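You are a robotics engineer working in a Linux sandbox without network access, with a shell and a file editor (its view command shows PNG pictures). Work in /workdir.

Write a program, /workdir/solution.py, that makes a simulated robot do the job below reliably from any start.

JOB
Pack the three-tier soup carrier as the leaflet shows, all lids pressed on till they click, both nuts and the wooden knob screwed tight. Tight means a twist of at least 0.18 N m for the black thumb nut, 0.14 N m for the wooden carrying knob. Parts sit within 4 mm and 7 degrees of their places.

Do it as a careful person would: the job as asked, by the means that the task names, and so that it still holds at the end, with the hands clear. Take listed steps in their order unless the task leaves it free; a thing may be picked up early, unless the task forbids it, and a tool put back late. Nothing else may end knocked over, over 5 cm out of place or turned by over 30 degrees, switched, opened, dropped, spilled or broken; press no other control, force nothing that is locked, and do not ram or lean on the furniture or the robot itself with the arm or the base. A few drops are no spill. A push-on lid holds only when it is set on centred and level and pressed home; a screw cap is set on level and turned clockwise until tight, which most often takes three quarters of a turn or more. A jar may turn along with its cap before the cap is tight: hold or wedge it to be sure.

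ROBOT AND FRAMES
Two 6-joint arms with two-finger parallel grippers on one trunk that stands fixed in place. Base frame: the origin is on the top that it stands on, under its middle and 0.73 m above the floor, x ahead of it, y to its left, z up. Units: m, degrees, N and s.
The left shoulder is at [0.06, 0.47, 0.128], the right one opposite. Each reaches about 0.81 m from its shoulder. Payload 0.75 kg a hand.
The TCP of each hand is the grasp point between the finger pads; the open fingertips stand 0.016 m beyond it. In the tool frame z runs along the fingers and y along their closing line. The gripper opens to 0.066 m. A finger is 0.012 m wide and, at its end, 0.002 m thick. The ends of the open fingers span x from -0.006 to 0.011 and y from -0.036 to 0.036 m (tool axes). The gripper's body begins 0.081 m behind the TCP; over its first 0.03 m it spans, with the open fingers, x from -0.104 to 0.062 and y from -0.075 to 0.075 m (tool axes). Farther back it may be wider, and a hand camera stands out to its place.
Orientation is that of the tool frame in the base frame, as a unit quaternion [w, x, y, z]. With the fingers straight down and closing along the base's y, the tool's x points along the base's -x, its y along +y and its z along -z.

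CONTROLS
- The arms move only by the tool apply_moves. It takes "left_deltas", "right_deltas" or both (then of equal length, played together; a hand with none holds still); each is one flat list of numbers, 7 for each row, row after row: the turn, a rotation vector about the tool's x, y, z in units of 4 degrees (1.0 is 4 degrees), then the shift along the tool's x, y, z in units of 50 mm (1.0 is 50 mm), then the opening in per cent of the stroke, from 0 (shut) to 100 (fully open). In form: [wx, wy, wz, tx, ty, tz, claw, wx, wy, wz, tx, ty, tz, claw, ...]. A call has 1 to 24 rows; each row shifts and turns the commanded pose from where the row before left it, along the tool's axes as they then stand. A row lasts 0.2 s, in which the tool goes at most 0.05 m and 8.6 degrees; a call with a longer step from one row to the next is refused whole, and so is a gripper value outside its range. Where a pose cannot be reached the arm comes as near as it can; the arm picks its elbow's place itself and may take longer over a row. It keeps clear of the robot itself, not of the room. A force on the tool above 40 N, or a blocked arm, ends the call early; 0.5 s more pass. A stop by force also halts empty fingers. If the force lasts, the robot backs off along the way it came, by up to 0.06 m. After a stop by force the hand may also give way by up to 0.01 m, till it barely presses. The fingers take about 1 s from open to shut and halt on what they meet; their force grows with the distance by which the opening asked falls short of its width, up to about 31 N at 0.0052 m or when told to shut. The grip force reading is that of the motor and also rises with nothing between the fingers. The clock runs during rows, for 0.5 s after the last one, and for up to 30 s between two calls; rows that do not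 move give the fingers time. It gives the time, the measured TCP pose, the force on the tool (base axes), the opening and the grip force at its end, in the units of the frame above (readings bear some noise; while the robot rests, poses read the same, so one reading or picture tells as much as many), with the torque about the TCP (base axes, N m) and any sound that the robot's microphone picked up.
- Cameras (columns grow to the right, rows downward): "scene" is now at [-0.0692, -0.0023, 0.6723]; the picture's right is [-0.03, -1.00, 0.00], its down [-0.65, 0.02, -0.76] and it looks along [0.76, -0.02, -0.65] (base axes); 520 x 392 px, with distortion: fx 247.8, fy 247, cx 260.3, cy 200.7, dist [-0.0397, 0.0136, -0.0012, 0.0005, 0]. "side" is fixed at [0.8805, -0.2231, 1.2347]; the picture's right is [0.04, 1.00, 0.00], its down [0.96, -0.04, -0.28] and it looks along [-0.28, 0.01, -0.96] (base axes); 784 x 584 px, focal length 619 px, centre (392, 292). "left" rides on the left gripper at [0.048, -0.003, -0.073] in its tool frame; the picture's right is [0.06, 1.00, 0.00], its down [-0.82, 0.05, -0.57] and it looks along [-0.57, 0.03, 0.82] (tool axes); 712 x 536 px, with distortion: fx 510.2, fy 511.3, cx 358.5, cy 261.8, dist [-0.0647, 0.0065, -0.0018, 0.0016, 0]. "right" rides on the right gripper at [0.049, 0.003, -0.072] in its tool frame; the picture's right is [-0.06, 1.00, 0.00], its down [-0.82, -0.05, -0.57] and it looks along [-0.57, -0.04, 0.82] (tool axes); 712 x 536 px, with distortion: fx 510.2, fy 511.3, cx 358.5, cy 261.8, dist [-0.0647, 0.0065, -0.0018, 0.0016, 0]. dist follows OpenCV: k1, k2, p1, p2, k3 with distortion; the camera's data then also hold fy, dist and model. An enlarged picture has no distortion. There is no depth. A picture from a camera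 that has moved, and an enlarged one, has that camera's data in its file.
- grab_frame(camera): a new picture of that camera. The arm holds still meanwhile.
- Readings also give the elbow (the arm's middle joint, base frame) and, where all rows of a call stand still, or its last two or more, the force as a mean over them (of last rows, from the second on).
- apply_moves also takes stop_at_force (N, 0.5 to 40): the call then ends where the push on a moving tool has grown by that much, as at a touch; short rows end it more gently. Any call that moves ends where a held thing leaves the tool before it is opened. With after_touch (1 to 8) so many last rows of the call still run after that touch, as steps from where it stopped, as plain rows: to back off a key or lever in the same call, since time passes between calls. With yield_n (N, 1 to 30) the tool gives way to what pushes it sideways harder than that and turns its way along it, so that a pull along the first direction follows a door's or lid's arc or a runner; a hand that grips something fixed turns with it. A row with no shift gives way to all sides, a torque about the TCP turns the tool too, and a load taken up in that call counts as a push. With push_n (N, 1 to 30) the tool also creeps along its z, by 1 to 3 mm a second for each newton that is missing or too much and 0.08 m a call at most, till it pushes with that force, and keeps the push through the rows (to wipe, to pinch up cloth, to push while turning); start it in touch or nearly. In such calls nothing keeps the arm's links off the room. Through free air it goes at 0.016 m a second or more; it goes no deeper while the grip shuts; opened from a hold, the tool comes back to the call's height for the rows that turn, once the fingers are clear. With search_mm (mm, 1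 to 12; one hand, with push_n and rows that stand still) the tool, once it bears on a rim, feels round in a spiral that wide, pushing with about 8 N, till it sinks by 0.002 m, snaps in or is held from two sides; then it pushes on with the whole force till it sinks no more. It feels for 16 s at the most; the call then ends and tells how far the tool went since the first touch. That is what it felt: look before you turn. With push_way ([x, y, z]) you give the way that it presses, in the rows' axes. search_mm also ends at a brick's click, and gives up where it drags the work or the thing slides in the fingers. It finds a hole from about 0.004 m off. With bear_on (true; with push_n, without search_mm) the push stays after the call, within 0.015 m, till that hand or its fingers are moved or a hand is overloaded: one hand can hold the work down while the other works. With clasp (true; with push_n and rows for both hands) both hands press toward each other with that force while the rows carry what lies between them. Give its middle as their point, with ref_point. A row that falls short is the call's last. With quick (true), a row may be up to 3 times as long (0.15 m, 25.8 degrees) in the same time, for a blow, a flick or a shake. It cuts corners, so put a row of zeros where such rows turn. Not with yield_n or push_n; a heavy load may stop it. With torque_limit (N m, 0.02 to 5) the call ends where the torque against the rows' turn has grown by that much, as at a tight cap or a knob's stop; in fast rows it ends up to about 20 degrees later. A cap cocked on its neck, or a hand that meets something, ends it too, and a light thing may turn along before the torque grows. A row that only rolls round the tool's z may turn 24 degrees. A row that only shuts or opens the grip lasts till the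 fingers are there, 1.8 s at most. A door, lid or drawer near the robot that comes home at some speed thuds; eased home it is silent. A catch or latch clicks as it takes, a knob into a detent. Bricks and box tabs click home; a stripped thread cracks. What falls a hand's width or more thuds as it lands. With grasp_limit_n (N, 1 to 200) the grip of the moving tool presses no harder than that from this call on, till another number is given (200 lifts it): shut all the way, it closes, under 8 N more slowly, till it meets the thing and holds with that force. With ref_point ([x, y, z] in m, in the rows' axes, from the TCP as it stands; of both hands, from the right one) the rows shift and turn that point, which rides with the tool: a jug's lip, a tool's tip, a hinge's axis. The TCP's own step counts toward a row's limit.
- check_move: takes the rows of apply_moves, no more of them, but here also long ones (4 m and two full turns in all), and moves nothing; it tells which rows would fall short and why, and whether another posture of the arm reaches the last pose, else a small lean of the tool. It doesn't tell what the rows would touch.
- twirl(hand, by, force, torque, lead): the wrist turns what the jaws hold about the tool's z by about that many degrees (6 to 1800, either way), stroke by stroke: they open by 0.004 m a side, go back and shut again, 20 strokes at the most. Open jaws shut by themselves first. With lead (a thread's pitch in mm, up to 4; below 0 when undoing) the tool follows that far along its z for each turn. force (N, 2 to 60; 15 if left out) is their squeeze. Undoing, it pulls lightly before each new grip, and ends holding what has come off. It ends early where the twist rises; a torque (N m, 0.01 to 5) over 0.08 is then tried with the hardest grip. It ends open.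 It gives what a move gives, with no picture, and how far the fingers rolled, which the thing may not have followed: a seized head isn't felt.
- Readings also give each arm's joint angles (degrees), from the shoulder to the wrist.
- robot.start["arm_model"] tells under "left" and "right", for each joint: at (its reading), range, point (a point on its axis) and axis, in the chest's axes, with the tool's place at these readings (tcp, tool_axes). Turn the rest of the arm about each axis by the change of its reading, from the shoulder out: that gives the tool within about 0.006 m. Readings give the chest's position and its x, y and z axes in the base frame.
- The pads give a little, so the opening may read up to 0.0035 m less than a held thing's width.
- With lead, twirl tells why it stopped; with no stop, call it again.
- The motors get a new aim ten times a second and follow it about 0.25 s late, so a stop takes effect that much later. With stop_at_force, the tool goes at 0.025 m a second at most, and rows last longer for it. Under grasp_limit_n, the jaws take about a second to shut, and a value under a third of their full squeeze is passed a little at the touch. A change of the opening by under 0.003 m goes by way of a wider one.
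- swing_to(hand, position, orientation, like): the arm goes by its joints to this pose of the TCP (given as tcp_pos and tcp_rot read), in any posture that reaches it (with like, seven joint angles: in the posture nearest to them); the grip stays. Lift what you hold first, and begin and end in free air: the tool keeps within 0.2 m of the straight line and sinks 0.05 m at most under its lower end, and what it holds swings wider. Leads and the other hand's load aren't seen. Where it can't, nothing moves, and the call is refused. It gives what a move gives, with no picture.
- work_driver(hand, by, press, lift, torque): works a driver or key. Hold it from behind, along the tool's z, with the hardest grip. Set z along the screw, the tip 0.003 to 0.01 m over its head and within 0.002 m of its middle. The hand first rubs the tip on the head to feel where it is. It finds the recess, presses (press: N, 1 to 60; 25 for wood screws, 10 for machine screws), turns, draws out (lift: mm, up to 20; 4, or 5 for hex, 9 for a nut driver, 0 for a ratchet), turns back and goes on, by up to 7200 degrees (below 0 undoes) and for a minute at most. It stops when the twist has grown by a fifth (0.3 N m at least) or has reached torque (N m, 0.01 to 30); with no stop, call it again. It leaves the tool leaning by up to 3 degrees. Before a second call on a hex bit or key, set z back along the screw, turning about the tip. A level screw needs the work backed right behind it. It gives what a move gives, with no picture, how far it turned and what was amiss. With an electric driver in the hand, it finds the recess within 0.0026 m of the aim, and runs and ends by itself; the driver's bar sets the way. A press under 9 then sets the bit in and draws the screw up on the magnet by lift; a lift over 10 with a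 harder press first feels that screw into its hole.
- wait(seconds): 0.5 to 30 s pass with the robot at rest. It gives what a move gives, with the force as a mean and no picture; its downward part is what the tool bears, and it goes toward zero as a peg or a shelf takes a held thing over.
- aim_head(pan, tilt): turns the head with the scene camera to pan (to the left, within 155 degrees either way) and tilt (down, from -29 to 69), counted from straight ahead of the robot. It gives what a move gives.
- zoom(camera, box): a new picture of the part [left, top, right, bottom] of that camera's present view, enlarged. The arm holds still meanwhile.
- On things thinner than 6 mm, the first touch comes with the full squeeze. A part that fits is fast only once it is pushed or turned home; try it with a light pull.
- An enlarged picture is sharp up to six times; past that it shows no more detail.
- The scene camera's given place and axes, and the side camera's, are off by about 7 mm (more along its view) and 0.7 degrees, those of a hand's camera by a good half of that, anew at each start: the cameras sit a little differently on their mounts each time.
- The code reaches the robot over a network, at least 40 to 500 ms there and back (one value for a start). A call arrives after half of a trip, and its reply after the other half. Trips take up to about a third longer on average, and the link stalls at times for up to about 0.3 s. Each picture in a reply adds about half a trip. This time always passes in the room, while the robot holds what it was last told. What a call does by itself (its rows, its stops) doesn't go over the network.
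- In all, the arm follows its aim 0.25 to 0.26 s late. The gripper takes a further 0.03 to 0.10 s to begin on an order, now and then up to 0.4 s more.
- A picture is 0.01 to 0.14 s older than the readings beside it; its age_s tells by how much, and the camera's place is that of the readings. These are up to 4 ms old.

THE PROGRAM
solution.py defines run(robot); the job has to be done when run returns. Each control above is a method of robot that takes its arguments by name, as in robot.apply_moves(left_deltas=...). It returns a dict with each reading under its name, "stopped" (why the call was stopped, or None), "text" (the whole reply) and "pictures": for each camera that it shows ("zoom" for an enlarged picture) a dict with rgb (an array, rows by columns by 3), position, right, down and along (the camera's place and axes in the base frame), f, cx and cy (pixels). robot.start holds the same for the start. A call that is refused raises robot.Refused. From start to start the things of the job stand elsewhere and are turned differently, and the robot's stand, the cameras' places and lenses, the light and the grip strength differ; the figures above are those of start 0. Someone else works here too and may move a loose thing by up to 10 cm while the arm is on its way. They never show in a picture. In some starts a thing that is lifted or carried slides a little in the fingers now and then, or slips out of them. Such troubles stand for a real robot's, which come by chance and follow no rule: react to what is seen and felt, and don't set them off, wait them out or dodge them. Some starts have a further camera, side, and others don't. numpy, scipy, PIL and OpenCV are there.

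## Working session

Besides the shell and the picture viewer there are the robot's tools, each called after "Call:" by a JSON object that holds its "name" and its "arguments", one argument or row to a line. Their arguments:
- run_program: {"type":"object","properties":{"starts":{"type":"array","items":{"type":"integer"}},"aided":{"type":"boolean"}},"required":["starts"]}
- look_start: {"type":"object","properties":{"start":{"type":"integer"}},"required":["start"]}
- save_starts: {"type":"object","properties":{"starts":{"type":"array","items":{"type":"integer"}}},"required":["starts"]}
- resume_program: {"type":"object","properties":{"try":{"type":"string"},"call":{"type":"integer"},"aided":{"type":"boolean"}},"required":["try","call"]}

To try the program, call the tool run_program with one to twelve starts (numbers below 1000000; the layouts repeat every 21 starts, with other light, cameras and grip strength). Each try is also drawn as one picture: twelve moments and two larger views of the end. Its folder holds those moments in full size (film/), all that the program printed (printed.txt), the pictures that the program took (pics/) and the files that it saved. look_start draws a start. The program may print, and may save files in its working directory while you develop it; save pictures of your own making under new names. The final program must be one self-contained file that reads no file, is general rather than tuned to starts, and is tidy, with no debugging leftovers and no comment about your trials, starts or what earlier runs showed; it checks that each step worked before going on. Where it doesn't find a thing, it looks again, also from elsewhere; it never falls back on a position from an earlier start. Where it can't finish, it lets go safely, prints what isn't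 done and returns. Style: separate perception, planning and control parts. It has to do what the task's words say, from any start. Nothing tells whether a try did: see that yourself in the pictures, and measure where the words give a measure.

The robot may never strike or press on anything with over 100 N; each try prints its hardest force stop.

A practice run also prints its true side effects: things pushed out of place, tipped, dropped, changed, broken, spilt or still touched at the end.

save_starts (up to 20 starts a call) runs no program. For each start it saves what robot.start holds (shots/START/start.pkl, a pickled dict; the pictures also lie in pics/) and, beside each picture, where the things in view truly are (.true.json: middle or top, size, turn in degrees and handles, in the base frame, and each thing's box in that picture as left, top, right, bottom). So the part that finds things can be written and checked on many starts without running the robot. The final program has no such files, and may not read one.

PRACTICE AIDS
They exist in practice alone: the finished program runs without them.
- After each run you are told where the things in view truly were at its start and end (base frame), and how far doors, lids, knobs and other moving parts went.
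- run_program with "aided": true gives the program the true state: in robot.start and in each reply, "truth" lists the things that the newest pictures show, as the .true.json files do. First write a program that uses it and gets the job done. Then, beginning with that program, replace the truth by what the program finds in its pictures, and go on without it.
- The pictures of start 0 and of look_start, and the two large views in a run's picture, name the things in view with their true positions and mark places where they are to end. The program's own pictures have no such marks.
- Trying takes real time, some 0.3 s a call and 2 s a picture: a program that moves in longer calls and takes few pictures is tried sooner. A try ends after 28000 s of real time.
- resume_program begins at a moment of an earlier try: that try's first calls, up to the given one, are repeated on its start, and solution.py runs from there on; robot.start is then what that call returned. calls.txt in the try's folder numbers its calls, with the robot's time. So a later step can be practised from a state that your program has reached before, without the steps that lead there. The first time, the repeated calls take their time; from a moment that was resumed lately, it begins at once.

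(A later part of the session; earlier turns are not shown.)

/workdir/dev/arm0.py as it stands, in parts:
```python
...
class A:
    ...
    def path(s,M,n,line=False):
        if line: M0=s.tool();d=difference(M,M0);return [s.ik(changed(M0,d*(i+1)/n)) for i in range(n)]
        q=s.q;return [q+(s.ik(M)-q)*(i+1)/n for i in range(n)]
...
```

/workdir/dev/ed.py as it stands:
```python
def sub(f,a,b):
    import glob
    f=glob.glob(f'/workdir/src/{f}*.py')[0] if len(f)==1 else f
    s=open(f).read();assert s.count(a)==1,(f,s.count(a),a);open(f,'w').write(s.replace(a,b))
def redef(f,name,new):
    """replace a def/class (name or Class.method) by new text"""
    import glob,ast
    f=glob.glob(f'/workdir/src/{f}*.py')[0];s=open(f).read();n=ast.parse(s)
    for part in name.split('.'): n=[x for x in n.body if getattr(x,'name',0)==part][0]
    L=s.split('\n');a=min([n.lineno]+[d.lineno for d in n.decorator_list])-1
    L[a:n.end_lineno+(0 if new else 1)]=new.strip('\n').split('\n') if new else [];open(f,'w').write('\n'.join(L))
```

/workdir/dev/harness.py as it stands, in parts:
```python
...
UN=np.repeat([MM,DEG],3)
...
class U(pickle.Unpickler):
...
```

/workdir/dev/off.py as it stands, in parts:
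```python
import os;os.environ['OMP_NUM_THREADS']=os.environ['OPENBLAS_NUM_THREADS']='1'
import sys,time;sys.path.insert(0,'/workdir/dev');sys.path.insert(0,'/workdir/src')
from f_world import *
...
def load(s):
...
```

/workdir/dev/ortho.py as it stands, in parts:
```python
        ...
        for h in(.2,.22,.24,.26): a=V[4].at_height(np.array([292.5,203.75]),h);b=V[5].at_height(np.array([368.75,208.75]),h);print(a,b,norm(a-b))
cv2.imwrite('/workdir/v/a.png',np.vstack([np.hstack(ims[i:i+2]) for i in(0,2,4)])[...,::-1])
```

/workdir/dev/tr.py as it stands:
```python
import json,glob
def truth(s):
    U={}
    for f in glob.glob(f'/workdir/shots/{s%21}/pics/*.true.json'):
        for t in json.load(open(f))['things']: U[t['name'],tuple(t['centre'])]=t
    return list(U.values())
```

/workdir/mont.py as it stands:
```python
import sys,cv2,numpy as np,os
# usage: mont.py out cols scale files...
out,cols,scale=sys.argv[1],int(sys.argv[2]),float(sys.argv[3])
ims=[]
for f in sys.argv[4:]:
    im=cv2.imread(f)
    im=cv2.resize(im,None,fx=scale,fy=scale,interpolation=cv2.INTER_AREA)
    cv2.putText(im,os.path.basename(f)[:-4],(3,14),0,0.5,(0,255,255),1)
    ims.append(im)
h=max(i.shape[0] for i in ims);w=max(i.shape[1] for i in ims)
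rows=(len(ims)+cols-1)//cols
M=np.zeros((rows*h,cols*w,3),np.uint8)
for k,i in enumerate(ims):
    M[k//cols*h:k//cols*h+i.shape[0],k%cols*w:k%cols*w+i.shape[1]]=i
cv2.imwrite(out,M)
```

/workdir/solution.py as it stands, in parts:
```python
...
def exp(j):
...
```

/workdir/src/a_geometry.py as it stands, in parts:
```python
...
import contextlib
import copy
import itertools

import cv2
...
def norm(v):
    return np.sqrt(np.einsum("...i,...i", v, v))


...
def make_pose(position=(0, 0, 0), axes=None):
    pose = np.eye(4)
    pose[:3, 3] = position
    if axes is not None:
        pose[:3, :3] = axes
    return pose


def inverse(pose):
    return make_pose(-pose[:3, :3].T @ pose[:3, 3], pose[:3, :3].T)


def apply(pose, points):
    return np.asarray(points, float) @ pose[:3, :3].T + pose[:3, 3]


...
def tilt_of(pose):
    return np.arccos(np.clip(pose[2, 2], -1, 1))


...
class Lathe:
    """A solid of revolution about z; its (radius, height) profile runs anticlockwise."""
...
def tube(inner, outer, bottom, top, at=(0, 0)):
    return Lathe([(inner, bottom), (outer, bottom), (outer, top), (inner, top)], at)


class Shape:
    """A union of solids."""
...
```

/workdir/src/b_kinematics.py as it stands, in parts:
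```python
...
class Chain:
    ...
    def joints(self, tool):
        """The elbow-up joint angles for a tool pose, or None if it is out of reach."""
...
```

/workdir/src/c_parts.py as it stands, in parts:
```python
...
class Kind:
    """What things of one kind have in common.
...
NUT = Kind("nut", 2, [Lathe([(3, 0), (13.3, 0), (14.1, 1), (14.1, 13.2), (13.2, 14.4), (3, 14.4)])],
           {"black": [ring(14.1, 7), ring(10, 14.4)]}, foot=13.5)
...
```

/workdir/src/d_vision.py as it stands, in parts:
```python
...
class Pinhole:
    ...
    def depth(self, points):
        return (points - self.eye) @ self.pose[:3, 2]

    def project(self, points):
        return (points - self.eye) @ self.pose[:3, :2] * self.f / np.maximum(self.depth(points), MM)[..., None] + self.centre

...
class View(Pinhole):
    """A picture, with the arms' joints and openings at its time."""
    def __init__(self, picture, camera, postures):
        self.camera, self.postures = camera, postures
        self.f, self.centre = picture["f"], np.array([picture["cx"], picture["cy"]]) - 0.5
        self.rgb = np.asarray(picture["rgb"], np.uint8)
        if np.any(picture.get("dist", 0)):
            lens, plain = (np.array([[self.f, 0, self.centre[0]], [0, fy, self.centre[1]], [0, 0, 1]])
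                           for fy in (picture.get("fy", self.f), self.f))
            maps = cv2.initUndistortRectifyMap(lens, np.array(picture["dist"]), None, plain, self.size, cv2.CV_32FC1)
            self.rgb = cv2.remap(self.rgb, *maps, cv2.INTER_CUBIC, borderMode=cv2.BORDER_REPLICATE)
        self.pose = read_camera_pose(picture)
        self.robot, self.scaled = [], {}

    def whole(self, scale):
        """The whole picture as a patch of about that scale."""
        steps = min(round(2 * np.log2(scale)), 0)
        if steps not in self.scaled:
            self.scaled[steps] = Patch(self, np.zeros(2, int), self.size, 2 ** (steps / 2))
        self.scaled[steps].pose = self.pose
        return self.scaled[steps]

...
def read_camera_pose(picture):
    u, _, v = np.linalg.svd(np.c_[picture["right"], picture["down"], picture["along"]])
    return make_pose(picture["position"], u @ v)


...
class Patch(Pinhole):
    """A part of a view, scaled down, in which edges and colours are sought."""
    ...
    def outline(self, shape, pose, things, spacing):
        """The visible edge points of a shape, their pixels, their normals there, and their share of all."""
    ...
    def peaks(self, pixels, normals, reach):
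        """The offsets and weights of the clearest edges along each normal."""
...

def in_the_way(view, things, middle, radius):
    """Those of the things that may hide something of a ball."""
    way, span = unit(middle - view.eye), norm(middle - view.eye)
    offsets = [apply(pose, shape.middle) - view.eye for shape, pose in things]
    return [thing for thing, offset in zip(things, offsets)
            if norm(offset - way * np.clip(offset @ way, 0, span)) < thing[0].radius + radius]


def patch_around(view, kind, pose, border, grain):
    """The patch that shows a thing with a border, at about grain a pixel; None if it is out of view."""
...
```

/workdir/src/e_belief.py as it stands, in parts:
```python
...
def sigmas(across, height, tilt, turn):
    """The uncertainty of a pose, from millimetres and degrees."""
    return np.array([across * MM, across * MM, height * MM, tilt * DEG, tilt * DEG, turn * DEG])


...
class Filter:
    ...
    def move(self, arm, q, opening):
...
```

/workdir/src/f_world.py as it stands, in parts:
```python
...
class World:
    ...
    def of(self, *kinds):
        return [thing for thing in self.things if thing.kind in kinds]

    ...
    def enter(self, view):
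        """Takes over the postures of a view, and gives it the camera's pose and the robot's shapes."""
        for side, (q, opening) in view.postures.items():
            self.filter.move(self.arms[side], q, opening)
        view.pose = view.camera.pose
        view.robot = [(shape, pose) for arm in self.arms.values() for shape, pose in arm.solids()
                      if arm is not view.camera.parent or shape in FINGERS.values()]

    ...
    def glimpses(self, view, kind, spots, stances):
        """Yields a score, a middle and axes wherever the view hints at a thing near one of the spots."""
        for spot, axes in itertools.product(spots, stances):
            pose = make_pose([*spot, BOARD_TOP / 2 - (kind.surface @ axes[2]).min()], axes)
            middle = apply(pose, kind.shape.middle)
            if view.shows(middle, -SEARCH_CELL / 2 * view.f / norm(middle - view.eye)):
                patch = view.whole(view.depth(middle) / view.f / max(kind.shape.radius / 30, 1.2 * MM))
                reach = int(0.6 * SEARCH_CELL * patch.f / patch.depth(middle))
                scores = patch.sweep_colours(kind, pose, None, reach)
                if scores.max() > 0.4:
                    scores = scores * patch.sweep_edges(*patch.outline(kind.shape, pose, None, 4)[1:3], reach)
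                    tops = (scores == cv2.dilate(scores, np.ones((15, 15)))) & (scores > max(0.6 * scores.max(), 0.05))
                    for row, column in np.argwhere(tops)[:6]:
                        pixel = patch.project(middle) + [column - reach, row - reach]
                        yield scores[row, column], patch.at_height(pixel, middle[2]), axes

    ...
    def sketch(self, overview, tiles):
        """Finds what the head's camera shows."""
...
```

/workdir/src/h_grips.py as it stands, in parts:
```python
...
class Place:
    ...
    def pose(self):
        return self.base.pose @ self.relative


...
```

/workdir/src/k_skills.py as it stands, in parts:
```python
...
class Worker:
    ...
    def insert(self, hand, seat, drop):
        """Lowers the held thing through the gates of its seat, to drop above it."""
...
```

```bash
cd /workdir && cat > /tmp/e1.py <<'EOF'
import sys;sys.path.insert(0,'/workdir/dev')
from ed import *
sub('a','import copy\n','import copy\nimport functools\n')
sub('d','self.robot, self.scaled = [], {}','self.robot = []')
redef('d','View.whole','''
    def whole(self, scale):
        """The whole picture as a patch of about that scale."""
        patch = whole_patch(self, min(round(2 * np.log2(scale)), 0))
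        patch.pose = self.pose
        return patch
''')
sub('d','def in_the_way(view, things','''@functools.lru_cache(maxsize=3)
def whole_patch(view, half_octaves):
    return Patch(view, np.zeros(2, int), view.size, 2 ** (half_octaves / 2))


def in_the_way(view, things''')
sub('f','for spot, axes in itertools.product(spots, stances):','for spot, axes in itertools.product(spots[np.argsort(spots @ view.pose[:2, 2])], stances):')
EOF
cat > dev/off4.py <<'EOF'
from off import *
import resource
NAMES={'carrier frame':FRAME,'blue tin':BLUE_TIN,'green tin':GREEN_TIN,'red soup tin':RED_TIN,'carrier yoke':YOKE,'carrier spoon':SPOON,'chutney lid':POT_LID,'chutney pot':POT,'mini roll':ROLL,'oil phial':PHIAL}
np.set_printoptions(precision=1,suppress=True,linewidth=200)
def compare(W,T):
    P=[]
    for t in T:
        c=[u for u in W.of(NAMES[t['name']]) if u.found]
        if c: u=min(c,key=lambda u:norm(u.middle-t['centre']));P.append((u,t))
    a=np.array([u.middle for u,t in P]);b=np.array([t['centre'] for u,t in P]);ok=norm(a-b)<.025
    R=Rotation.align_vectors(b[ok]-b[ok].mean(0),a[ok]-a[ok].mean(0))[0];e=R.apply(a-a[ok].mean(0))+b[ok].mean(0)-b
    print('  ',(a-b)[ok].mean(0)*1e3,'rms',np.sqrt((e[ok]**2).mean(0))*1e3,[f"{u.name} {d*1e3} {tilt_of(u.pose)/DEG:.0f}/{t['tilt']}" for (u,t),d in zip(P,e) if norm(d)>.0025 or abs(tilt_of(u.pose)/DEG-t['tilt'])>4])
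def survey(s):
    W,H,V=load(s);T=[time.time()];A=H[1:]+V
    W.sketch(H[0],H[1:]);m0=[t.name for t in W.things if not t.found];T+=[time.time()]
    for f in(W.calibrate,W.review,W.complete): f(A);T+=[time.time()]
    print(s,'times',np.diff(T),'MB',resource.getrusage(0).ru_maxrss//1000,m0,'missing',[t.name for t in W.things if not t.found])
    for v in A: W.enter(v)
    return W,H,V
if __name__=='__main__':
    print('base MB',resource.getrusage(0).ru_maxrss//1000)
    for s in map(int,sys.argv[1:]):
        W,H,V=survey(s);compare(W,truth(s))
EOF
python /tmp/e1.py; (python dev/off4.py 8 & python dev/off4.py 11; wait)
```

```text
base MB 89
11 times [24.5  6.3  4.3 17.3] MB 227 ['spoon', 'roll', 'phial'] missing []
   [-5.7 -8.3 -0.2] rms [0.6 0.5 0.4] []
base MB 89
8 times [26.5  6.1  5.2 15.8] MB 231 ['spoon', 'phial'] missing []
   [ 0.  -5.1 -0.2] rms [0.5 0.4 0.5] []
```

```bash
cd /workdir; W=170 ./lg 028 15 | sed -n '/^21[4-9] /,$p' | grep -v "settle\|sink" | head -60; ls runs/028_start15/pics | sed -n 1,5p
```

```text
216 408s     see right nut ok q0.61 v1.00 s2.3 [-1.0 -0.5 1.2 -0.4 1.0 0.0] +1
220 414s     see right nut ok q0.65 v0.84 s2.0 [-0.8 -0.5 1.0 -0.4 0.7 0.0] +0
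223 419s     fingers [26.0]
225 421s     see right nut ok q0.64 v0.85 s1.3 [-1.9 -1.2 1.0 -0.5 0.5 0.0] +0
228 429s     see right nut ok q0.62 v0.81 s1.8 [0.3 -0.6 -1.8 0.1 -0.0 0.0] +2
233 438s     see right nut ok q0.60 v1.00 s1.9 [-0.5 1.1 1.5 -2.2 -0.3 0.2] +4
234 438s     see scene nut ok q0.74 v1.00 s1.8 [-0.3 -0.3 1.3 1.1 1.0 -0.4] +4
235 438s     see left nut ok q0.63 v1.00 s2.2 [-0.8 3.9 1.7 1.7 0.4 -0.1] +5
235 438s MOVE nut right pitch 5 at [-0.7 0.0 19.2] cost 0.2/4.0 [515.3 -237.3 10.5] tilt 1 -> [335.1 -25.3 174.3] SEAT
237 444s     see right nut ok q0.57 v1.00 s1.5 [0.3 0.0 -1.2 -0.8 0.4 0.2] +3 pot q0.65 v1.00 s6
240 448s     see right nut ok q0.52 v1.00 s1.0 [-0.1 0.1 -0.5 -0.2 0.4 0.0] +3
243 453s     fingers [26.7]
245 455s     see right nut ok q0.65 v0.79 s0.4 [0.2 -0.2 -0.4 -0.8 0.3 0.0] +2
247 461s     see right nut ok q0.66 v0.79 s0.4 [0.2 0.3 -0.4 0.3 -0.1 0.0] +1
248 461s     see scene nut ok q0.89 v0.20 s1.0 [0.4 -0.5 -0.2 -0.0 -0.1 -0.0] +2
249 461s     see left nut BAD q0.43 v0.68 s2.6 [-0.6 14.1 3.5 -0.9 0.0 0.3] +2
251 464s     see right nut ok q0.65 v0.79 s0.9 [0.3 0.5 -0.7 0.2 -0.1 -0.1] +1
252 464s     see scene nut ok q0.86 v0.16 s0.6 [2.5 -0.3 -2.7 0.0 -0.1 0.0] +2
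253 464s     see left nut BAD q0.45 v0.80 s2.4 [-0.5 13.5 3.4 -0.7 -0.1 0.0] +2
257 469s     see right nut ok q0.61 v0.79 s0.7 [-0.2 -0.0 -0.2 -0.6 0.9 0.0] +1
257 469s   gate True [0.1 0.7 -3.7 -0.5 0.9 -0.0]
260 472s     fingers [26.8]
260 472s   SCREW start q6 -3 [0.1 0.7 8.4 -0.6 0.8 -0.0] tool [-0.2 0.1 28.2] F [-4.9 -6.9 1.6] T -0.01 yaw 122.3
262 478s     see right nut ok q0.59 v0.88 s3.4 [0.1 -1.0 1.2 -6.4 -1.3 -0.4] +2
262 478s   SCREW run q6 97 [0.1 0.9 8.4 2.5 1.7 -0.0] tool [0.2 -0.3 27.0] F [-0.2 -0.7 3.9] T -0.04 yaw 122.3
266 483s     see right nut ok q0.61 v1.00 s3.2 [1.1 -1.2 1.6 -3.7 -4.3 0.9] +0
266 483s   SCREW open q6 -102 [0.3 1.2 7.6 -0.9 -2.3 0.0] tool [0.7 1.2 25.3] F [7.9 11.8 5.1] T 0.01 yaw 122.3
268 486s     fingers [27.4]
271 492s     see right nut ok q0.60 v0.80 s3.7 [1.5 0.6 0.7 -5.8 -1.8 2.6] +1
271 492s   SCREW run q6 -3 [-1.3 1.3 7.6 -0.4 2.2 -0.0] tool [-1.1 1.4 26.7] F [5.4 7.6 9.7] T -0.08 yaw 122.3
273 496s     see right nut ok q0.56 v0.84 s3.4 [-0.0 -0.9 1.1 -6.6 -1.5 1.7] +2
273 496s   SCREW run q6 97 [-0.9 0.7 8.0 3.0 1.4 -0.0] tool [-0.2 -1.1 25.9] F [-0.7 -2.8 2.9] T -0.04 yaw 122.3
277 502s     see right nut ok q0.64 v1.00 s3.4 [-0.1 -1.8 1.1 -4.0 -4.0 1.0] +0
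277 502s   SCREW open q6 -102 [-1.4 0.7 8.0 -0.6 -2.5 0.0] tool [-0.6 -0.2 25.9] F [-0.7 -1.7 -2.0] T 0.00 yaw 122.3
279 505s     fingers [27.9]
282 512s     see right nut ok q0.60 v0.84 s3.4 [1.0 -0.4 0.2 -6.4 -1.9 2.2] +1
282 512s   SCREW run q6 -3 [-1.5 1.9 7.2 -0.6 2.1 -0.0] tool [-1.7 1.2 26.2] F [-5.6 -9.2 -0.2] T -0.07 yaw 122.3
284 516s     see right nut ok q0.57 v0.91 s3.8 [-0.0 -1.0 1.0 -7.3 -1.5 1.8] +1 frame q0.68 v0.33 s7
284 516s   SCREW run q6 97 [-1.1 1.9 7.7 2.9 1.6 -0.0] tool [-1.0 0.5 25.7] F [1.7 3.1 4.7] T -0.05 yaw 122.3
288 522s     see right nut ok q0.65 v1.00 s3.3 [0.1 -0.8 2.9 -3.9 -4.1 1.0] +0
288 522s   SCREW open q6 -102 [-1.5 1.7 6.9 -0.9 -2.3 0.0] tool [-0.9 0.7 22.8] F [7.2 11.6 4.7] T 0.02 yaw 122.3
291 526s     fingers [27.4]
294 533s     see right nut ok q0.57 v0.83 s2.9 [0.8 -0.2 -0.1 -5.3 -2.0 1.6] +1
294 533s   SCREW run q6 -3 [-1.2 2.8 6.1 0.3 2.0 -0.0] tool [-1.6 1.2 26.2] F [-8.5 -13.5 0.3] T -0.05 yaw 122.3
296 537s     see right nut ok q0.58 v0.84 s3.8 [-0.6 -1.0 1.9 -7.0 -0.4 1.0] +1 frame q0.69 v0.32 s6
296 537s   SCREW run q6 97 [-0.7 1.8 6.9 2.5 1.5 -0.0] tool [-1.0 0.9 25.6] F [-2.6 -4.5 1.6] T -0.03 yaw 122.3
300 543s     see right nut ok q0.64 v1.00 s2.6 [-0.4 -0.1 0.9 -3.5 -4.1 1.3] +0
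300 543s   SCREW open q6 -103 [-0.9 1.7 7.3 -0.9 -2.4 0.0] tool [-1.6 0.6 26.1] F [-2.8 -4.5 -2.8] T 0.03 yaw 122.3
301 545s     fingers [27.8]
304 550s     see right nut ok q0.58 v0.85 s2.7 [0.8 -0.1 -0.4 -4.9 -2.1 1.1] +1
304 550s   SCREW run q6 -3 [-1.3 2.8 6.0 -0.0 2.0 -0.0] tool [-1.5 1.3 24.9] F [-7.9 -13.3 -0.1] T -0.06 yaw 122.3
306 553s     see right nut ok q0.57 v0.88 s3.1 [-0.6 -0.6 1.3 -6.1 -0.5 0.9] +1 frame q0.66 v0.33 s7
306 553s   SCREW run q6 97 [-0.8 2.5 6.4 2.8 1.6 -0.0] tool [-1.1 1.5 24.4] F [-1.7 -3.9 1.1] T -0.05 yaw 122.3
310 559s     see right nut ok q0.64 v1.00 s2.8 [0.3 -0.7 0.6 -4.1 -4.1 0.8] +0
310 559s   SCREW open q6 -102 [-0.9 1.9 6.5 -1.1 -2.3 0.0] tool [-1.5 1.2 24.1] F [3.0 3.8 0.2] T -0.03 yaw 122.3
312 562s     fingers [27.8]
315 568s     see right nut ok q0.60 v0.85 s3.4 [0.9 -0.4 -0.2 -6.4 -2.3 1.9] +1
315 568s   SCREW run q6 -3 [-1.5 3.4 5.7 -0.5 2.1 -0.0] tool [-1.8 2.0 24.9] F [-6.7 -9.9 -0.1] T -0.05 yaw 122.3
317 572s     see right nut ok q0.57 v0.90 s4.1 [-0.0 -1.2 1.1 -7.8 -1.3 2.1] +0 frame q0.56 v0.34 s12
317 572s   SCREW run q6 97 [-0.8 3.8 5.7 2.4 1.6 -0.0] tool [-1.3 2.9 23.9] F [6.5 9.9 9.8] T -0.02 yaw 122.3
000_left.json
000_left.png
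000_right.json
000_right.png
000_scene.json
```

```bash
cd /workdir && cat > dev/cr.py <<'EOF'
"""cr.py rundir size scale n1 n2 ...: crops of overlays around the darkest blob near green dots / given centre n:x:y"""
import sys,cv2,numpy as np
d,size,sc=sys.argv[1],int(sys.argv[2]),float(sys.argv[3]);out=[]
for a in sys.argv[4:]:
    p=a.split(':');im=cv2.imread(f'/workdir/runs/{d}/ov/{p[0]}.jpg')
    x,y=(int(p[1]),int(p[2])) if len(p)>1 else (im.shape[1]//2,im.shape[0]//2)
    c=cv2.getRectSubPix(im,(size,size),(x,y));c=(255*(c/255)**.6).astype('u1');c=cv2.resize(c,None,fx=sc,fy=sc,interpolation=cv2.INTER_CUBIC);cv2.putText(c,p[0],(5,15),0,.5,(255,0,0));out.append(c)
n=min(len(out),int(1300//(size*sc)));out+=[0*out[0]]*(-len(out)%n)
cv2.imwrite('/workdir/v/a.png',np.vstack([np.hstack(out[i:i+n]) for i in range(0,len(out),n)]))
EOF
python dev/cr.py 028_start15 260 1.6 237:358:170 240:358:220 245:358:290 234 266:358:290 249
```

```text
(no output)
```

View /workdir/v/a.png

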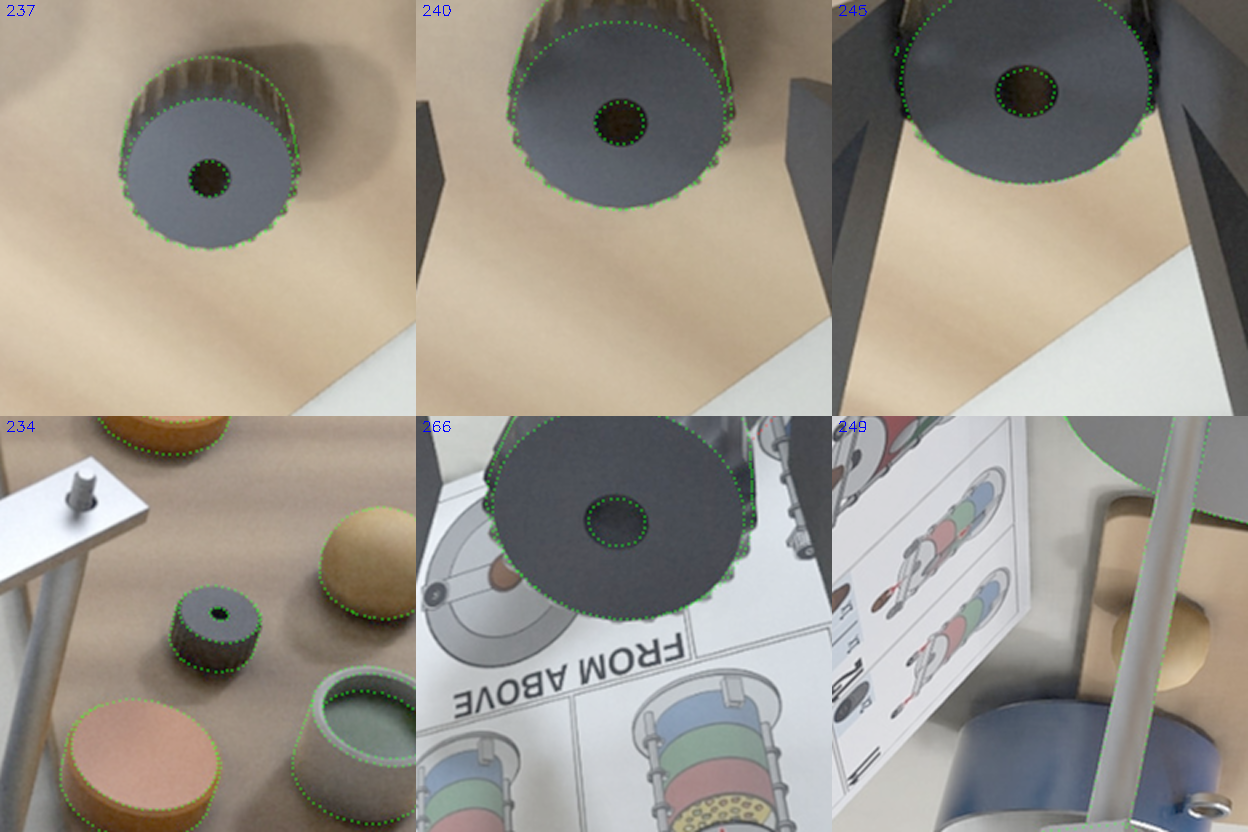

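```bash
cd /workdir && ls runs/028_start15/pics | grep -E "^2(1|2|3)" | grep png | head -12; ls runs/028_start15/pics | tail -3; ls runs/028_start15/ck; sed -n 133,204p src/a_geometry.py; sed -n 275,317p src/a_geometry.py
```

```text
211_left.png
218_left.png
219_zoom.png
220_zoom.png
224_left.png
225_zoom.png
226_zoom.png
228_left.png
229_zoom.png
230_zoom.png
234_left.png
235_zoom.png
550_zoom.png
551_zoom.json
551_zoom.png
119_245.1_carried.pkl
213_397.4_yoke.pkl
54_120.7_surveyed.pkl

class Lathe:
    """A solid of revolution about z; its (radius, height) profile runs anticlockwise."""

    def __init__(self, profile, at=(0, 0)):
        self.profile = np.array(profile, float) * MM
        self.at = np.array([*at, 0.0]) * MM
        self.spans = np.roll(self.profile, -1, 0) - self.profile
        self.normals = unit(self.spans[:, ::-1] * [1, -1])
        radius, heights = self.profile[:, 0].max(), self.profile[:, 1]
        self.low = self.at + [-radius, -radius, heights.min()]
        self.high = self.at + [radius, radius, heights.max()]

    def edges(self, eye, step):
        """Yields points and tangents of the outlines and creases seen from eye."""
        eye = eye - self.at
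        reach, bearing = np.hypot(eye[0], eye[1]), np.arctan2(eye[1], eye[0])
        for i, (r, z) in enumerate(self.profile):
            before, after = self.normals[i - 1], self.normals[i]
            if r > 0:
                a = np.linspace(0, 2 * np.pi, max(int(2 * np.pi * r / step), 12), endpoint=False)
                out = reach * np.cos(a - bearing) - r
                seen = [n[0] * out + n[1] * (eye[2] - z) > 0 for n in (before, after)]
                convex = before[0] * after[1] > before[1] * after[0]
                a = a[(seen[0] ^ seen[1]) & convex | seen[0] & seen[1] & (before @ after < 0.75)]
                c, s = np.cos(a), np.sin(a)
                yield np.c_[r * c, r * s, z + 0 * a] + self.at, np.c_[-s, c, 0 * a]
            if after[0] > 0.01:
                grazing = (r - after[1] * (eye[2] - z) / after[0]) / max(reach, 1e-9)
                if abs(grazing) < 1:
                    for a in bearing + np.arccos(grazing) * np.array([1, -1]):
                        plane = np.array([[np.cos(a), np.sin(a), 0], UP])
                        start, span = self.profile[i] @ plane + self.at, self.spans[i] @ plane
                        points = along_line(start, start + span, step)
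                        yield points, np.tile(unit(span), (len(points), 1))

    def surface(self, fine, coarse):
        """Points on the surface: finely spaced on its edges, coarsely between them."""
        stations = [(*(start + span * share), coarse if share else fine) for start, span in zip(self.profile, self.spans)
                    for share in np.linspace(0, 1, int(norm(span) / coarse) + 1, endpoint=False)]
        return np.vstack([ring(r / MM, z / MM, max(int(2 * np.pi * r / step), 5)) for r, z, step in stations]) + self.at

    def hides(self, eye, points):
        """Tells for each point whether its line to the eye cuts the solid."""
        p, d = (points - self.at)[:, None], (eye - points)[:, None]
        (r, z), (dr, dz) = self.profile.T, self.spans.T
        flat = np.abs(dz) < 1e-9
        slope = dr / np.where(flat, 1, dz)
        r0, r1 = r + slope * (p[..., 2] - z), slope * d[..., 2]
        dd, pd, pp = (np.sum(u[..., :2] * v[..., :2], -1) for u, v in ((d, d), (p, d), (p, p)))
        a, b, c = dd - r1 * r1, pd - r0 * r1, pp - r0 * r0
        with np.errstate(invalid="ignore", divide="ignore"):
            t = (z - p[..., 2]) / d[..., 2]
            share = (np.sqrt(pp + t * (2 * pd + t * dd)) - r) / dr
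            cut = flat & (t > 0) & (t < 1) & (share >= 0) & (share <= 1)
            root = np.sqrt(b * b - a * c)
            for t in ((-b - root) / a, (-b + root) / a):
                share = (p[..., 2] + t * d[..., 2] - z) / dz
                cut |= ~flat & (t > 0) & (t < 1) & (share >= 0) & (share <= 1)
        return cut.any(1)

    def distance(self, points):
        """Signed distance of each point from the surface."""
        p = points - self.at
        p = np.c_[norm(p[:, :2]), p[:, 2]][:, None] - self.profile
        share = np.clip(np.sum(p * self.spans, -1) / np.sum(self.spans ** 2, -1), 0, 1)
        gaps = norm(p - share[..., None] * self.spans)
        on_axis = self.profile[:, 0] + np.abs(self.spans[:, 0]) == 0
        share = p[..., 1] / (self.spans[:, 1] + 1e-15)
        crossings = (share >= 0) & (share < 1) & (share * self.spans[:, 0] > p[..., 0])
        return gaps[:, ~on_axis].min(1) * (1 - 2 * (crossings.sum(1) % 2))


class Shape:
    """A union of solids."""

    def __init__(self, *solids):
        self.solids = solids
        self.low = np.min([s.low for s in solids], 0)
        self.high = np.max([s.high for s in solids], 0)
        self.middle = (self.low + self.high) / 2
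        self.radius = norm(self.high - self.low) / 2

    def edges(self, pose, eye, step):
        pieces = [e for s in self.solids for e in s.edges(apply(inverse(pose), eye), step)]
        points, tangents = (np.vstack(column) for column in zip(*pieces))
        return apply(pose, points), tangents @ pose[:3, :3].T

    def surface(self, fine, coarse):
        """Points on the solids, at most one in each cube of the fine size."""
        points = np.vstack([solid.surface(fine, coarse) for solid in self.solids])
        return points[np.unique(np.rint(points / fine * 1.5), axis=0, return_index=True)[1]]

    def hides(self, pose, eye, points, **margin):
        back = inverse(pose)
        eye, points = apply(back, eye), apply(back, points)
        rays = unit(points - eye)
        hidden = np.zeros(len(points), bool)

        def near(thing):
            middle = (thing.low + thing.high) / 2 - eye
            size = norm(thing.high - thing.low) / 2 + 2 * sum(margin.values())
            return (middle @ middle - (rays @ middle) ** 2 < size ** 2) & ~hidden

        if near(self).any():
            for solid in self.solids:
                test = near(solid)
                if test.any():
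                    hidden[test] = solid.hides(eye, points[test] - 0.6 * MM * rays[test], **margin)
        return hidden

    def distance(self, points, limit):
        """The least distance of the points from the shape, or limit if they are farther off."""
        over = np.abs(points.T - self.middle[:, None]) - (self.high - self.middle)[:, None]
        points = points[np.maximum(np.maximum(over[0], over[1]), over[2]) < limit]
```

```bash
cd /workdir && cat > dev/rv.py <<'EOF'
"""rebuild views of a run from ov/ numbers"""
import sys;sys.path.insert(0,'/workdir/dev')
from harness import *
import json
from scipy.optimize import minimize
def ck(run,n): return U(open(glob.glob(f'/workdir/runs/{run}/ck/{n}_*')[0],'rb')).load()
_c={}
def view(run,job,n,cam):
    W=job.world;ov=cv2.resize(cv2.imread(f'/workdir/runs/{run}/ov/{n}.jpg'),(64,48),interpolation=cv2.INTER_AREA).astype(float)
    if run not in _c: _c[run]={f:cv2.resize(cv2.imread(f),(64,48),interpolation=cv2.INTER_AREA).astype(float) for f in sorted(glob.glob(f'/workdir/runs/{run}/pics/*.png'))}
    e={f:np.abs(i-ov)[12:36,16:48].mean() for f,i in _c[run].items()};f=max(f for f in e if e[f]<min(e.values())+.15)
    p=json.load(open(f[:-3]+'json'));p['rgb']=cv2.imread(f)[...,::-1];c=W.cameras[cam];a=c.parent
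    if a: W.filter.move(a,a.chain.joints(read_camera_pose(p)@inverse(c.read_mount)),FULL_OPENING)
    v=View(p,c,{});W.enter(v);return v
def edge_score(v,shape,pose,things=(),grain=.25*MM):
    k=Kind.__new__(Kind);k.surface=NUT.surface*shape.radius/NUT.shape.radius*1.1
    p=v.__dict__.setdefault('pp',None) or patch_around(v,k,pose,4*MM,grain);v.pp=p
    pts,px,nr,_=p.outline(shape,pose,list(things),2);o,w=p.peaks(px,nr,3)
    return np.sqrt((w*np.exp(-.5*(o/.8)**2)).max(1)).mean()
EOF
cat runs/028_start15/pics/218_left.json; cat > /tmp/n1.py <<'EOF'
from rv import *
R='028_start15';j=ck(R,213);W=j.world
V=[view(R,j,n,c) for n,c in((216,'right'),(220,'right'),(233,'right'),(237,'right'),(240,'right'),(234,'scene'))]
nut=min(W.of(NUT),key=lambda t:norm(t.middle-[.515,-.237,0]));print(nut.pose[:3,3]*1e3)
def shape(d): return Shape(tube(d[0],d[1],0,d[2]))
P=[]
for v in V:
    f=Fit([v],NUT,nut.pose,np.diag(sigmas(5,.01,.01,1)**2),[]);P.append(f.pose);print(f.quality,f.change/UN)
for r in(13.1,13.3,13.5,13.7,13.9):
  for h in(13.6,14,14.4,14.8):
    k=Kind('n',1,[tube(3.1,r,0,h)],{},foot=13.5)
    F=[Fit([v],k,p,np.diag(sigmas(1,.01,.01,1)**2),[]) for v,p in zip(V,P)];G=[Fit([v],k,p,np.diag(sigmas(2,2,2,1)**2),[]) for v,p in zip(V,P)]
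    print(r,h,np.array([f.quality for f in F])*10,'free z',np.array([f.change[2] for f in G])*1e3,'tilt',np.array([norm(f.change[3:5]) for f in G])/DEG)
EOF
PYTHONPATH=dev python /tmp/n1.py
```

```text
{"position": [0.2926, 0.0973, 0.0897], "right": [-0.0373, 0.9966, -0.0738], "down": [0.4198, 0.0826, 0.9038], "along": [0.9068, 0.0028, -0.4214], "f": 510.2, "cx": 358.5, "cy": 261.8, "fy": 511.3, "dist": [-0.0647, 0.0065, -0.0018, 0.0016, 0], "model": "radial", "age_s": 0.054}Traceback (most recent call last):
  File "/tmp/n1.py", line 1, in <module>
    from rv import *
  File "/workdir/dev/rv.py", line 3, in <module>
    from harness import *
  File "/workdir/dev/harness.py", line 6, in <module>
    from l_job import *
  File "/workdir/src/l_job.py", line 1, in <module>
    from k_skills import *
  File "/workdir/src/k_skills.py", line 1, in <module>
    from j_looking import *
  File "/workdir/src/j_looking.py", line 1, in <module>
    from i_control import *
  File "/workdir/src/i_control.py", line 1, in <module>
    from h_grips import *
  File "/workdir/src/h_grips.py", line 1, in <module>
    from g_paths import *
  File "/workdir/src/g_paths.py", line 1, in <module>
    from f_world import *
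  File "/workdir/src/f_world.py", line 1, in <module>
    from e_belief import *
  File "/workdir/src/e_belief.py", line 1, in <module>
    from d_vision import *
  File "/workdir/src/d_vision.py", line 1, in <module>
    from c_parts import *
  File "/workdir/src/c_parts.py", line 1, in <module>
    from b_kinematics import *
  File "/workdir/src/b_kinematics.py", line 1, in <module>
    from a_geometry import *
  File "/workdir/src/a_geometry.py", line 13, in <module>
    import cv2
ModuleNotFoundError: No module named 'cv2'
```

```bash
cd /workdir && printf '#!/bin/bash\ncd /workdir; PYTHONPATH=$PYTHONPATH:/workdir/dev exec python "$@"\n' > py && chmod +x py && ./py /tmp/n1.py
```

```text
[ 646.0 -129.2    0.4]
0.5597281563457254 [ 0.8  0.2  0.0 -0.0  0.0  0.0]
0.6085213210872044 [ 1.2  0.5 -0.0 -0.0  0.0  0.0]
0.0 [0.0 0.0 0.0 0.0 0.0 0.0]
0.06251766884835451 [ 4.2 -0.9  0.0  0.0  0.0 -0.0]
0.06240937845785807 [ 0.3 -1.6 -0.0  0.0  0.0 -0.0]
0.09429564167536984 [ 9.8  1.2  0.0  0.0 -0.0 -0.0]
13.1 13.6 [5.1 5.8 0.0 0.6 0.6 0.9] free z [3.2 1.0 0.0 0.9 0.7 0.6] tilt [2.0 0.5 0.0 0.3 0.3 0.1]
13.1 14 [5.2 6.2 0.0 0.7 0.7 1.0] free z [2.1 0.5 0.0 0.3 0.3 0.3] tilt [1.6 0.5 0.0 0.4 0.4 0.3]
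13.1 14.4 [5.5 6.4 0.0 0.7 0.6 1.0] free z [2.1 1.7 0.0 0.1 0.2 0.2] tilt [1.8 1.8 0.0 0.2 0.3 0.2]
13.1 14.8 [5.5 6.2 0.0 0.7 0.6 1.0] free z [ 1.4  1.1  0.0 -0.1 -0.1 -0.0] tilt [1.6 1.6 0.0 0.6 0.3 0.1]
13.3 13.6 [5.4 6.2 0.0 0.6 0.6 0.9] free z [3.3 1.3 0.0 0.4 0.6 0.5] tilt [2.7 1.4 0.0 0.5 0.3 0.3]
13.3 14 [5.1 6.1 0.0 0.6 0.7 0.9] free z [2.5 0.9 0.0 0.4 0.4 0.3] tilt [2.4 1.4 0.0 0.3 0.2 0.2]
13.3 14.4 [5.0 5.9 0.0 0.7 0.7 0.9] free z [ 1.5  0.8  0.0  0.1 -0.1  0.1] tilt [2.1 1.7 0.0 0.3 0.3 0.1]
13.3 14.8 [5.0 5.7 0.0 0.7 0.6 0.9] free z [ 0.5  0.6  0.0 -0.2 -0.1 -0.1] tilt [1.8 1.8 0.0 0.3 0.4 0.3]
13.5 13.6 [4.4 5.7 0.0 0.6 0.7 1.0] free z [2.7 0.9 0.0 0.5 0.6 0.5] tilt [3.0 1.7 0.0 0.3 0.3 0.2]
13.5 14 [4.4 5.4 0.0 0.6 0.7 1.0] free z [2.0 0.6 0.0 0.3 0.4 0.2] tilt [2.8 1.8 0.0 0.3 0.4 0.2]
13.5 14.4 [4.5 5.3 0.0 0.7 0.7 1.0] free z [ 1.1  0.1  0.0 -0.0 -0.0 -0.0] tilt [2.5 1.8 0.0 0.2 0.3 0.1]
13.5 14.8 [4.5 5.0 0.0 0.7 0.7 1.0] free z [-0.0 -0.2  0.0 -0.4 -0.2 -0.2] tilt [2.1 1.8 0.0 0.3 0.3 0.2]
13.7 13.6 [4.1 5.1 0.0 0.6 0.7 1.0] free z [2.0 0.2 0.0 0.4 0.4 0.4] tilt [3.3 1.8 0.0 0.4 0.6 0.4]
13.7 14 [4.2 4.8 0.0 0.7 0.7 0.9] free z [ 1.5  0.0  0.0  0.3 -0.0  0.2] tilt [3.2 2.0 0.0 0.2 0.7 0.3]
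13.7 14.4 [4.4 4.6 0.0 0.8 0.7 1.0] free z [ 0.8 -0.6  0.0  0.2 -0.1 -0.1] tilt [3.0 1.8 0.0 0.7 0.2 0.3]
13.7 14.8 [4.3 4.2 0.0 0.7 0.6 1.0] free z [-0.4 -0.9  0.0 -0.3 -0.3 -0.3] tilt [2.5 1.9 0.0 0.3 0.6 0.3]
13.9 13.6 [4.4 4.4 0.0 0.7 0.7 1.0] free z [ 2.0 -0.3  0.0  0.4  0.3  0.2] tilt [4.0 2.1 0.0 0.1 0.3 0.4]
13.9 14 [4.5 4.3 0.0 0.6 0.7 0.9] free z [ 1.4 -0.5  0.0  0.4  0.1  0.0] tilt [3.9 2.3 0.0 0.2 0.2 0.3]
13.9 14.4 [4.2 4.2 0.0 0.7 0.7 1.0] free z [ 0.2 -1.1  0.0 -0.1 -0.4 -0.1] tilt [3.3 2.1 0.0 0.2 0.8 0.3]
13.9 14.8 [3.7 4.6 0.0 0.7 0.6 0.9] free z [-1.0 -1.5  0.0 -0.6 -0.5 -0.4] tilt [2.8 2.0 0.0 0.2 0.1 0.5]
```

```bash
cd /workdir && cat > /tmp/n1.py <<'EOF'
from rv import *
R='028_start15';j=ck(R,213);W=j.world
V=[view(R,j,n,c) for n,c in((216,'right'),(220,'right'),(233,'right'),(237,'right'),(240,'right'),(234,'scene'))]
P0=[make_pose([.647,-.129,0.0002])]*2+[make_pose([.5153,-.2373,.009])]*4
out=[]
k=Kind('n',1,[Lathe([(3.2,0),(13.3,0),(13.3,14.4),(3.2,14.4)])],{},foot=13.5)
for v,p in zip(V,P0):
    f=Fit([v],k,p,np.diag(sigmas(3,.01,.01,1)**2),[]);print(f.quality,f.change/UN)
    m=apply(f.pose,k.shape.middle);size=420;c=v.project(m);sc=size/2/(.019*v.f/v.depth(m));M=np.array([[sc,0,size/2-sc*c[0]],[0,sc,size/2-sc*c[1]]])
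    im=cv2.warpAffine(v.rgb[...,::-1],M,(size,size),flags=cv2.INTER_CUBIC);im=(255*(im/255)**.6).astype('u1')
    for x,y in np.rint(v.whole(1).outline(k.shape,f.pose,[],10/sc)[1]*sc+M[:,2]).astype(int): im[y:y+2,x:x+2]=(0,255,0)
    out.append(im)
cv2.imwrite('v/a.png',np.vstack([np.hstack(out[:3]),np.hstack(out[3:])]))
EOF
./py /tmp/n1.py
```

```text
0.5190465487940226 [ 0.0  0.3 -0.0 -0.0  0.0  0.0]
0.616958964982121 [ 0.5  0.6 -0.0 -0.0  0.0  0.0]
0.4786280899955508 [-0.4  0.9  0.0 -0.0  0.0 -0.0]
0.45074368256347924 [ 0.7  0.3 -0.0 -0.0  0.0  0.0]
0.40911498717776584 [ 0.5  0.2 -0.0 -0.0  0.0 -0.0]
0.6037970500510568 [ 2.0 -1.6  0.0 -0.0  0.0  0.0]
```

View /workdir/v/a.png

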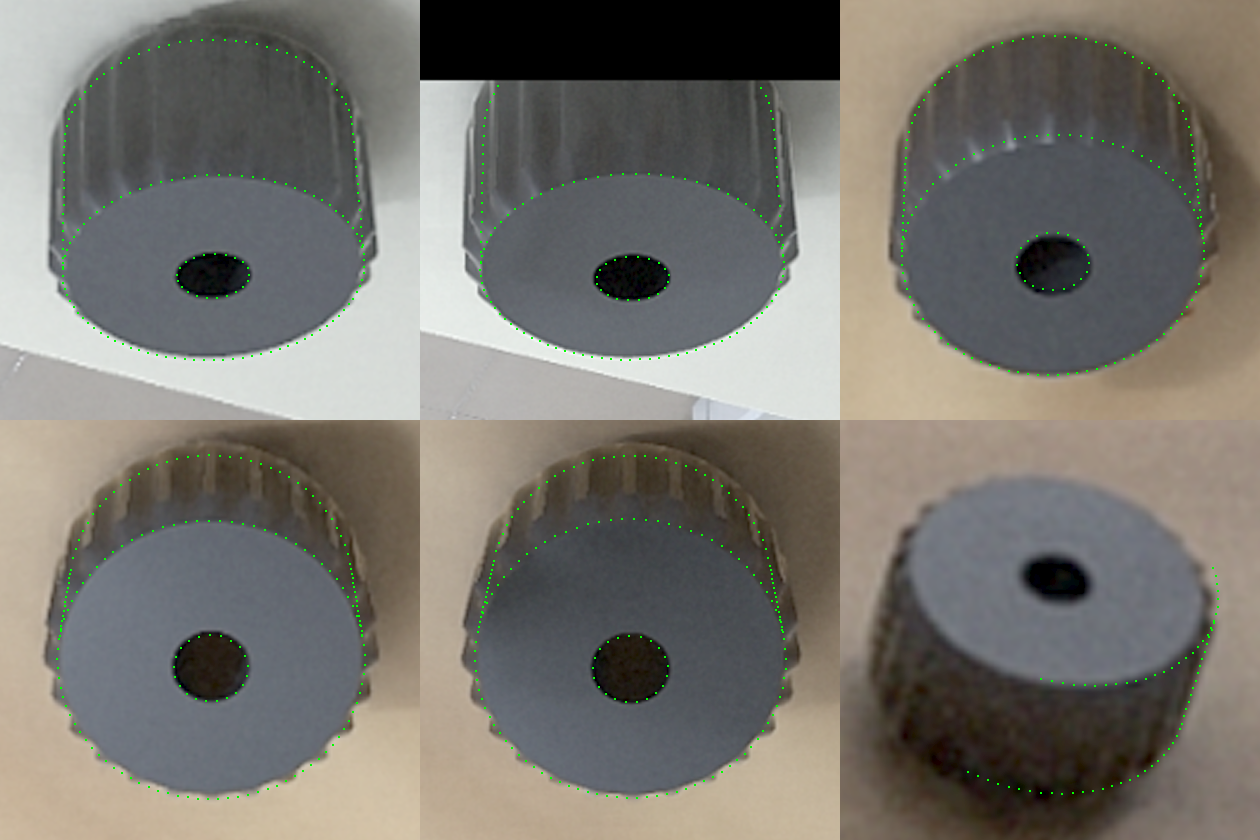

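```bash
cd /workdir && cat > /tmp/n1.py <<'EOF'
from rv import *
R='028_start15';j=ck(R,213);W=j.world
V=[view(R,j,n,c) for n,c in((216,'right'),(220,'right'),(233,'right'),(237,'right'),(240,'right'),(234,'scene'))]
V[-1].robot=[]
P0=[make_pose([.647,-.129,0.0002])]*2+[make_pose([.5153,-.2373,.009])]*4
def kind(d): return Kind('n',1,[Lathe([(d[0],0),(d[4],0),(d[1],1.6),(d[1],d[3]-2.1),(d[2],d[3]),(d[0],d[3])])],{},foot=13.5)
def q(d): k=kind(d);return np.array([Fit([v],k,p,np.diag(sigmas(1,.2,.1,1)**2),[]).quality for v,p in zip(V,P0)])
d=np.array([3.3,14.4,13.1,15,13.9])
for it in range(2):
  for i in range(5):
    o=[(q(d+s*np.eye(5)[i]).mean(),s) for s in(-.4,-.2,0,.2,.4)];print(i,np.array([a for a,b in o])*100);d[i]+=max(o)[1]
print(d,q(d)*10);k=kind(d)
G=[Fit([v],k,p,np.diag(sigmas(2,2,2,1)**2),[]) for v,p in zip(V,P0)]
print('free z',np.array([f.change[2] for f in G])*1e3,'tilt',np.array([norm(f.change[3:5]) for f in G])/DEG)
EOF
./py /tmp/n1.py; W=150 ./lg 028 15 | sed -n '/^12[0-9] /,/^21[0-9] /p' | grep "see\|MOVE\|UNABLE" | head -24
```

```text
0 [64.2 66.5 68.4 67.3 64.2]
1 [62.0 64.2 68.4 68.5 63.4]
2 [56.4 68.3 68.5 63.4 55.6]
3 [69.4 69.0 68.5 67.5 65.6]
4 [68.6 68.7 69.4 69.5 68.5]
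0 [65.4 67.8 69.5 68.6 65.6]
1 [64.0 67.9 69.5 66.3 51.7]
2 [56.4 68.9 69.5 65.1 57.2]
3 [69.4 69.7 69.5 68.8 67.7]
4 [68.5 69.2 69.7 69.1 67.3]
[ 3.3 14.6 13.1 14.4 14.1] [7.1 7.7 6.8 6.7 6.0 7.6]
free z [ 0.1  0.5 -0.4 -0.2  0.3 -0.0] tilt [0.3 0.4 0.7 0.7 0.7 0.7]
122 252s     see left yoke ok q0.86 v0.73 s1.0 [0.6 0.2 -0.6 -0.1 -0.1 -0.0] +3
129 264s     see left yoke ok q0.72 v0.65 s1.7 [-1.9 -1.5 -0.9 -1.2 -0.7 0.5] +0
130 264s     see scene yoke ok q0.65 v0.30 s2.1 [2.9 0.5 -1.8 0.0 0.2 0.0] +2
131 264s     see right yoke ok q0.55 v0.70 s4.7 [0.3 -0.6 -0.5 1.5 0.6 -0.1] +3
132 268s UNABLE stopped in row 10 (left hand): the held thing left the tool; the commanded pose is now the measured one ['bring_over', 'travel', 'foll
137 275s MOVE yoke left pitch 30 at [24.3 -0.0 16.0] cost 0.2/2.5 [395.2 101.2 19.0] tilt 2 -> [374.6 -88.0 170.1] SEAT
139 282s     see left yoke ok q0.86 v0.76 s2.0 [1.5 0.4 -1.3 -0.8 0.1 -0.0] +2
145 293s UNABLE the fingers missed the yoke ['f', 'fill', 'f', 'take']
146 295s MOVE yoke left pitch 30 at [24.3 -0.0 16.0] cost 0.3/2.5 [396.0 101.5 18.3] tilt 1 -> [374.6 -88.0 170.1] SEAT
148 298s     see left yoke ok q0.87 v0.77 s1.9 [1.3 -1.1 -0.9 -0.3 -0.0 0.1] +2
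153 307s UNABLE the fingers missed the yoke ['f', 'fill', 'f', 'take']
154 310s MOVE yoke left pitch 30 at [24.3 -0.0 16.0] cost 0.3/2.5 [396.7 100.7 17.9] tilt 1 -> [374.6 -88.0 170.1] SEAT
156 312s     see left yoke ok q0.87 v0.76 s1.1 [0.9 -0.2 -0.6 -0.3 0.0 -0.0] +2
161 322s UNABLE the fingers missed the yoke ['f', 'fill', 'f', 'take']
162 324s MOVE yoke left pitch 30 at [24.3 -0.0 16.0] cost 0.3/2.6 [397.2 100.7 17.7] tilt 1 -> [374.6 -88.0 170.1] SEAT
164 327s     see left yoke ok q0.87 v0.75 s1.2 [0.8 -0.6 -0.6 -0.2 -0.0 0.1] +2
169 336s UNABLE the fingers missed the yoke ['f', 'fill', 'f', 'take']
170 339s MOVE yoke left pitch 30 at [24.3 -0.0 16.0] cost 0.3/2.6 [397.6 100.3 17.5] tilt 0 -> [374.6 -88.0 170.1] SEAT
172 342s     see left yoke ok q0.88 v0.77 s0.9 [0.6 -0.5 -0.4 -0.1 0.0 0.0] +2
177 351s UNABLE the fingers missed the yoke ['f', 'fill', 'f', 'take']
178 353s MOVE yoke left pitch 30 at [24.3 -0.0 16.0] cost 0.3/2.6 [397.9 100.1 17.4] tilt 0 -> [374.6 -88.0 170.1] SEAT
180 356s     see left yoke ok q0.87 v0.76 s0.7 [0.2 -0.4 -0.3 -0.1 0.0 0.0] +2
187 367s     see left yoke ok q0.70 v0.68 s1.0 [-0.1 -1.5 -0.1 1.1 -0.3 0.4] +0
188 367s     see scene yoke ok q0.68 v0.41 s1.9 [-0.8 -0.0 -0.3 0.2 -0.0 -0.2] +3
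```

```bash
cd /workdir && ./py -c "
from ed import *
sub('c','[(3, 0), (13.3, 0), (14.1, 1), (14.1, 13.2), (13.2, 14.4), (3, 14.4)]','[(3.3, 0), (14.1, 0), (14.55, 1.6), (14.55, 12.3), (13.05, 14.4), (3.3, 14.4)]')" && python mont.py v/a.png 2 0.85 runs/028_start15/ov/{122,129,130,157}.jpg
```

```text
[ WARN:0@0.016] global loadsave.cpp:275 findDecoder imread_('runs/028_start15/ov/157.jpg'): can't open/read file: check file path/integrity
Traceback (most recent call last):
  File "/workdir/mont.py", line 7, in <module>
    im=cv2.resize(im,None,fx=scale,fy=scale,interpolation=cv2.INTER_AREA)
cv2.error: OpenCV(4.12.0) /io/opencv/modules/imgproc/src/resize.cpp:4208: error: (-215:Assertion failed) !ssize.empty() in function 'resize'
```

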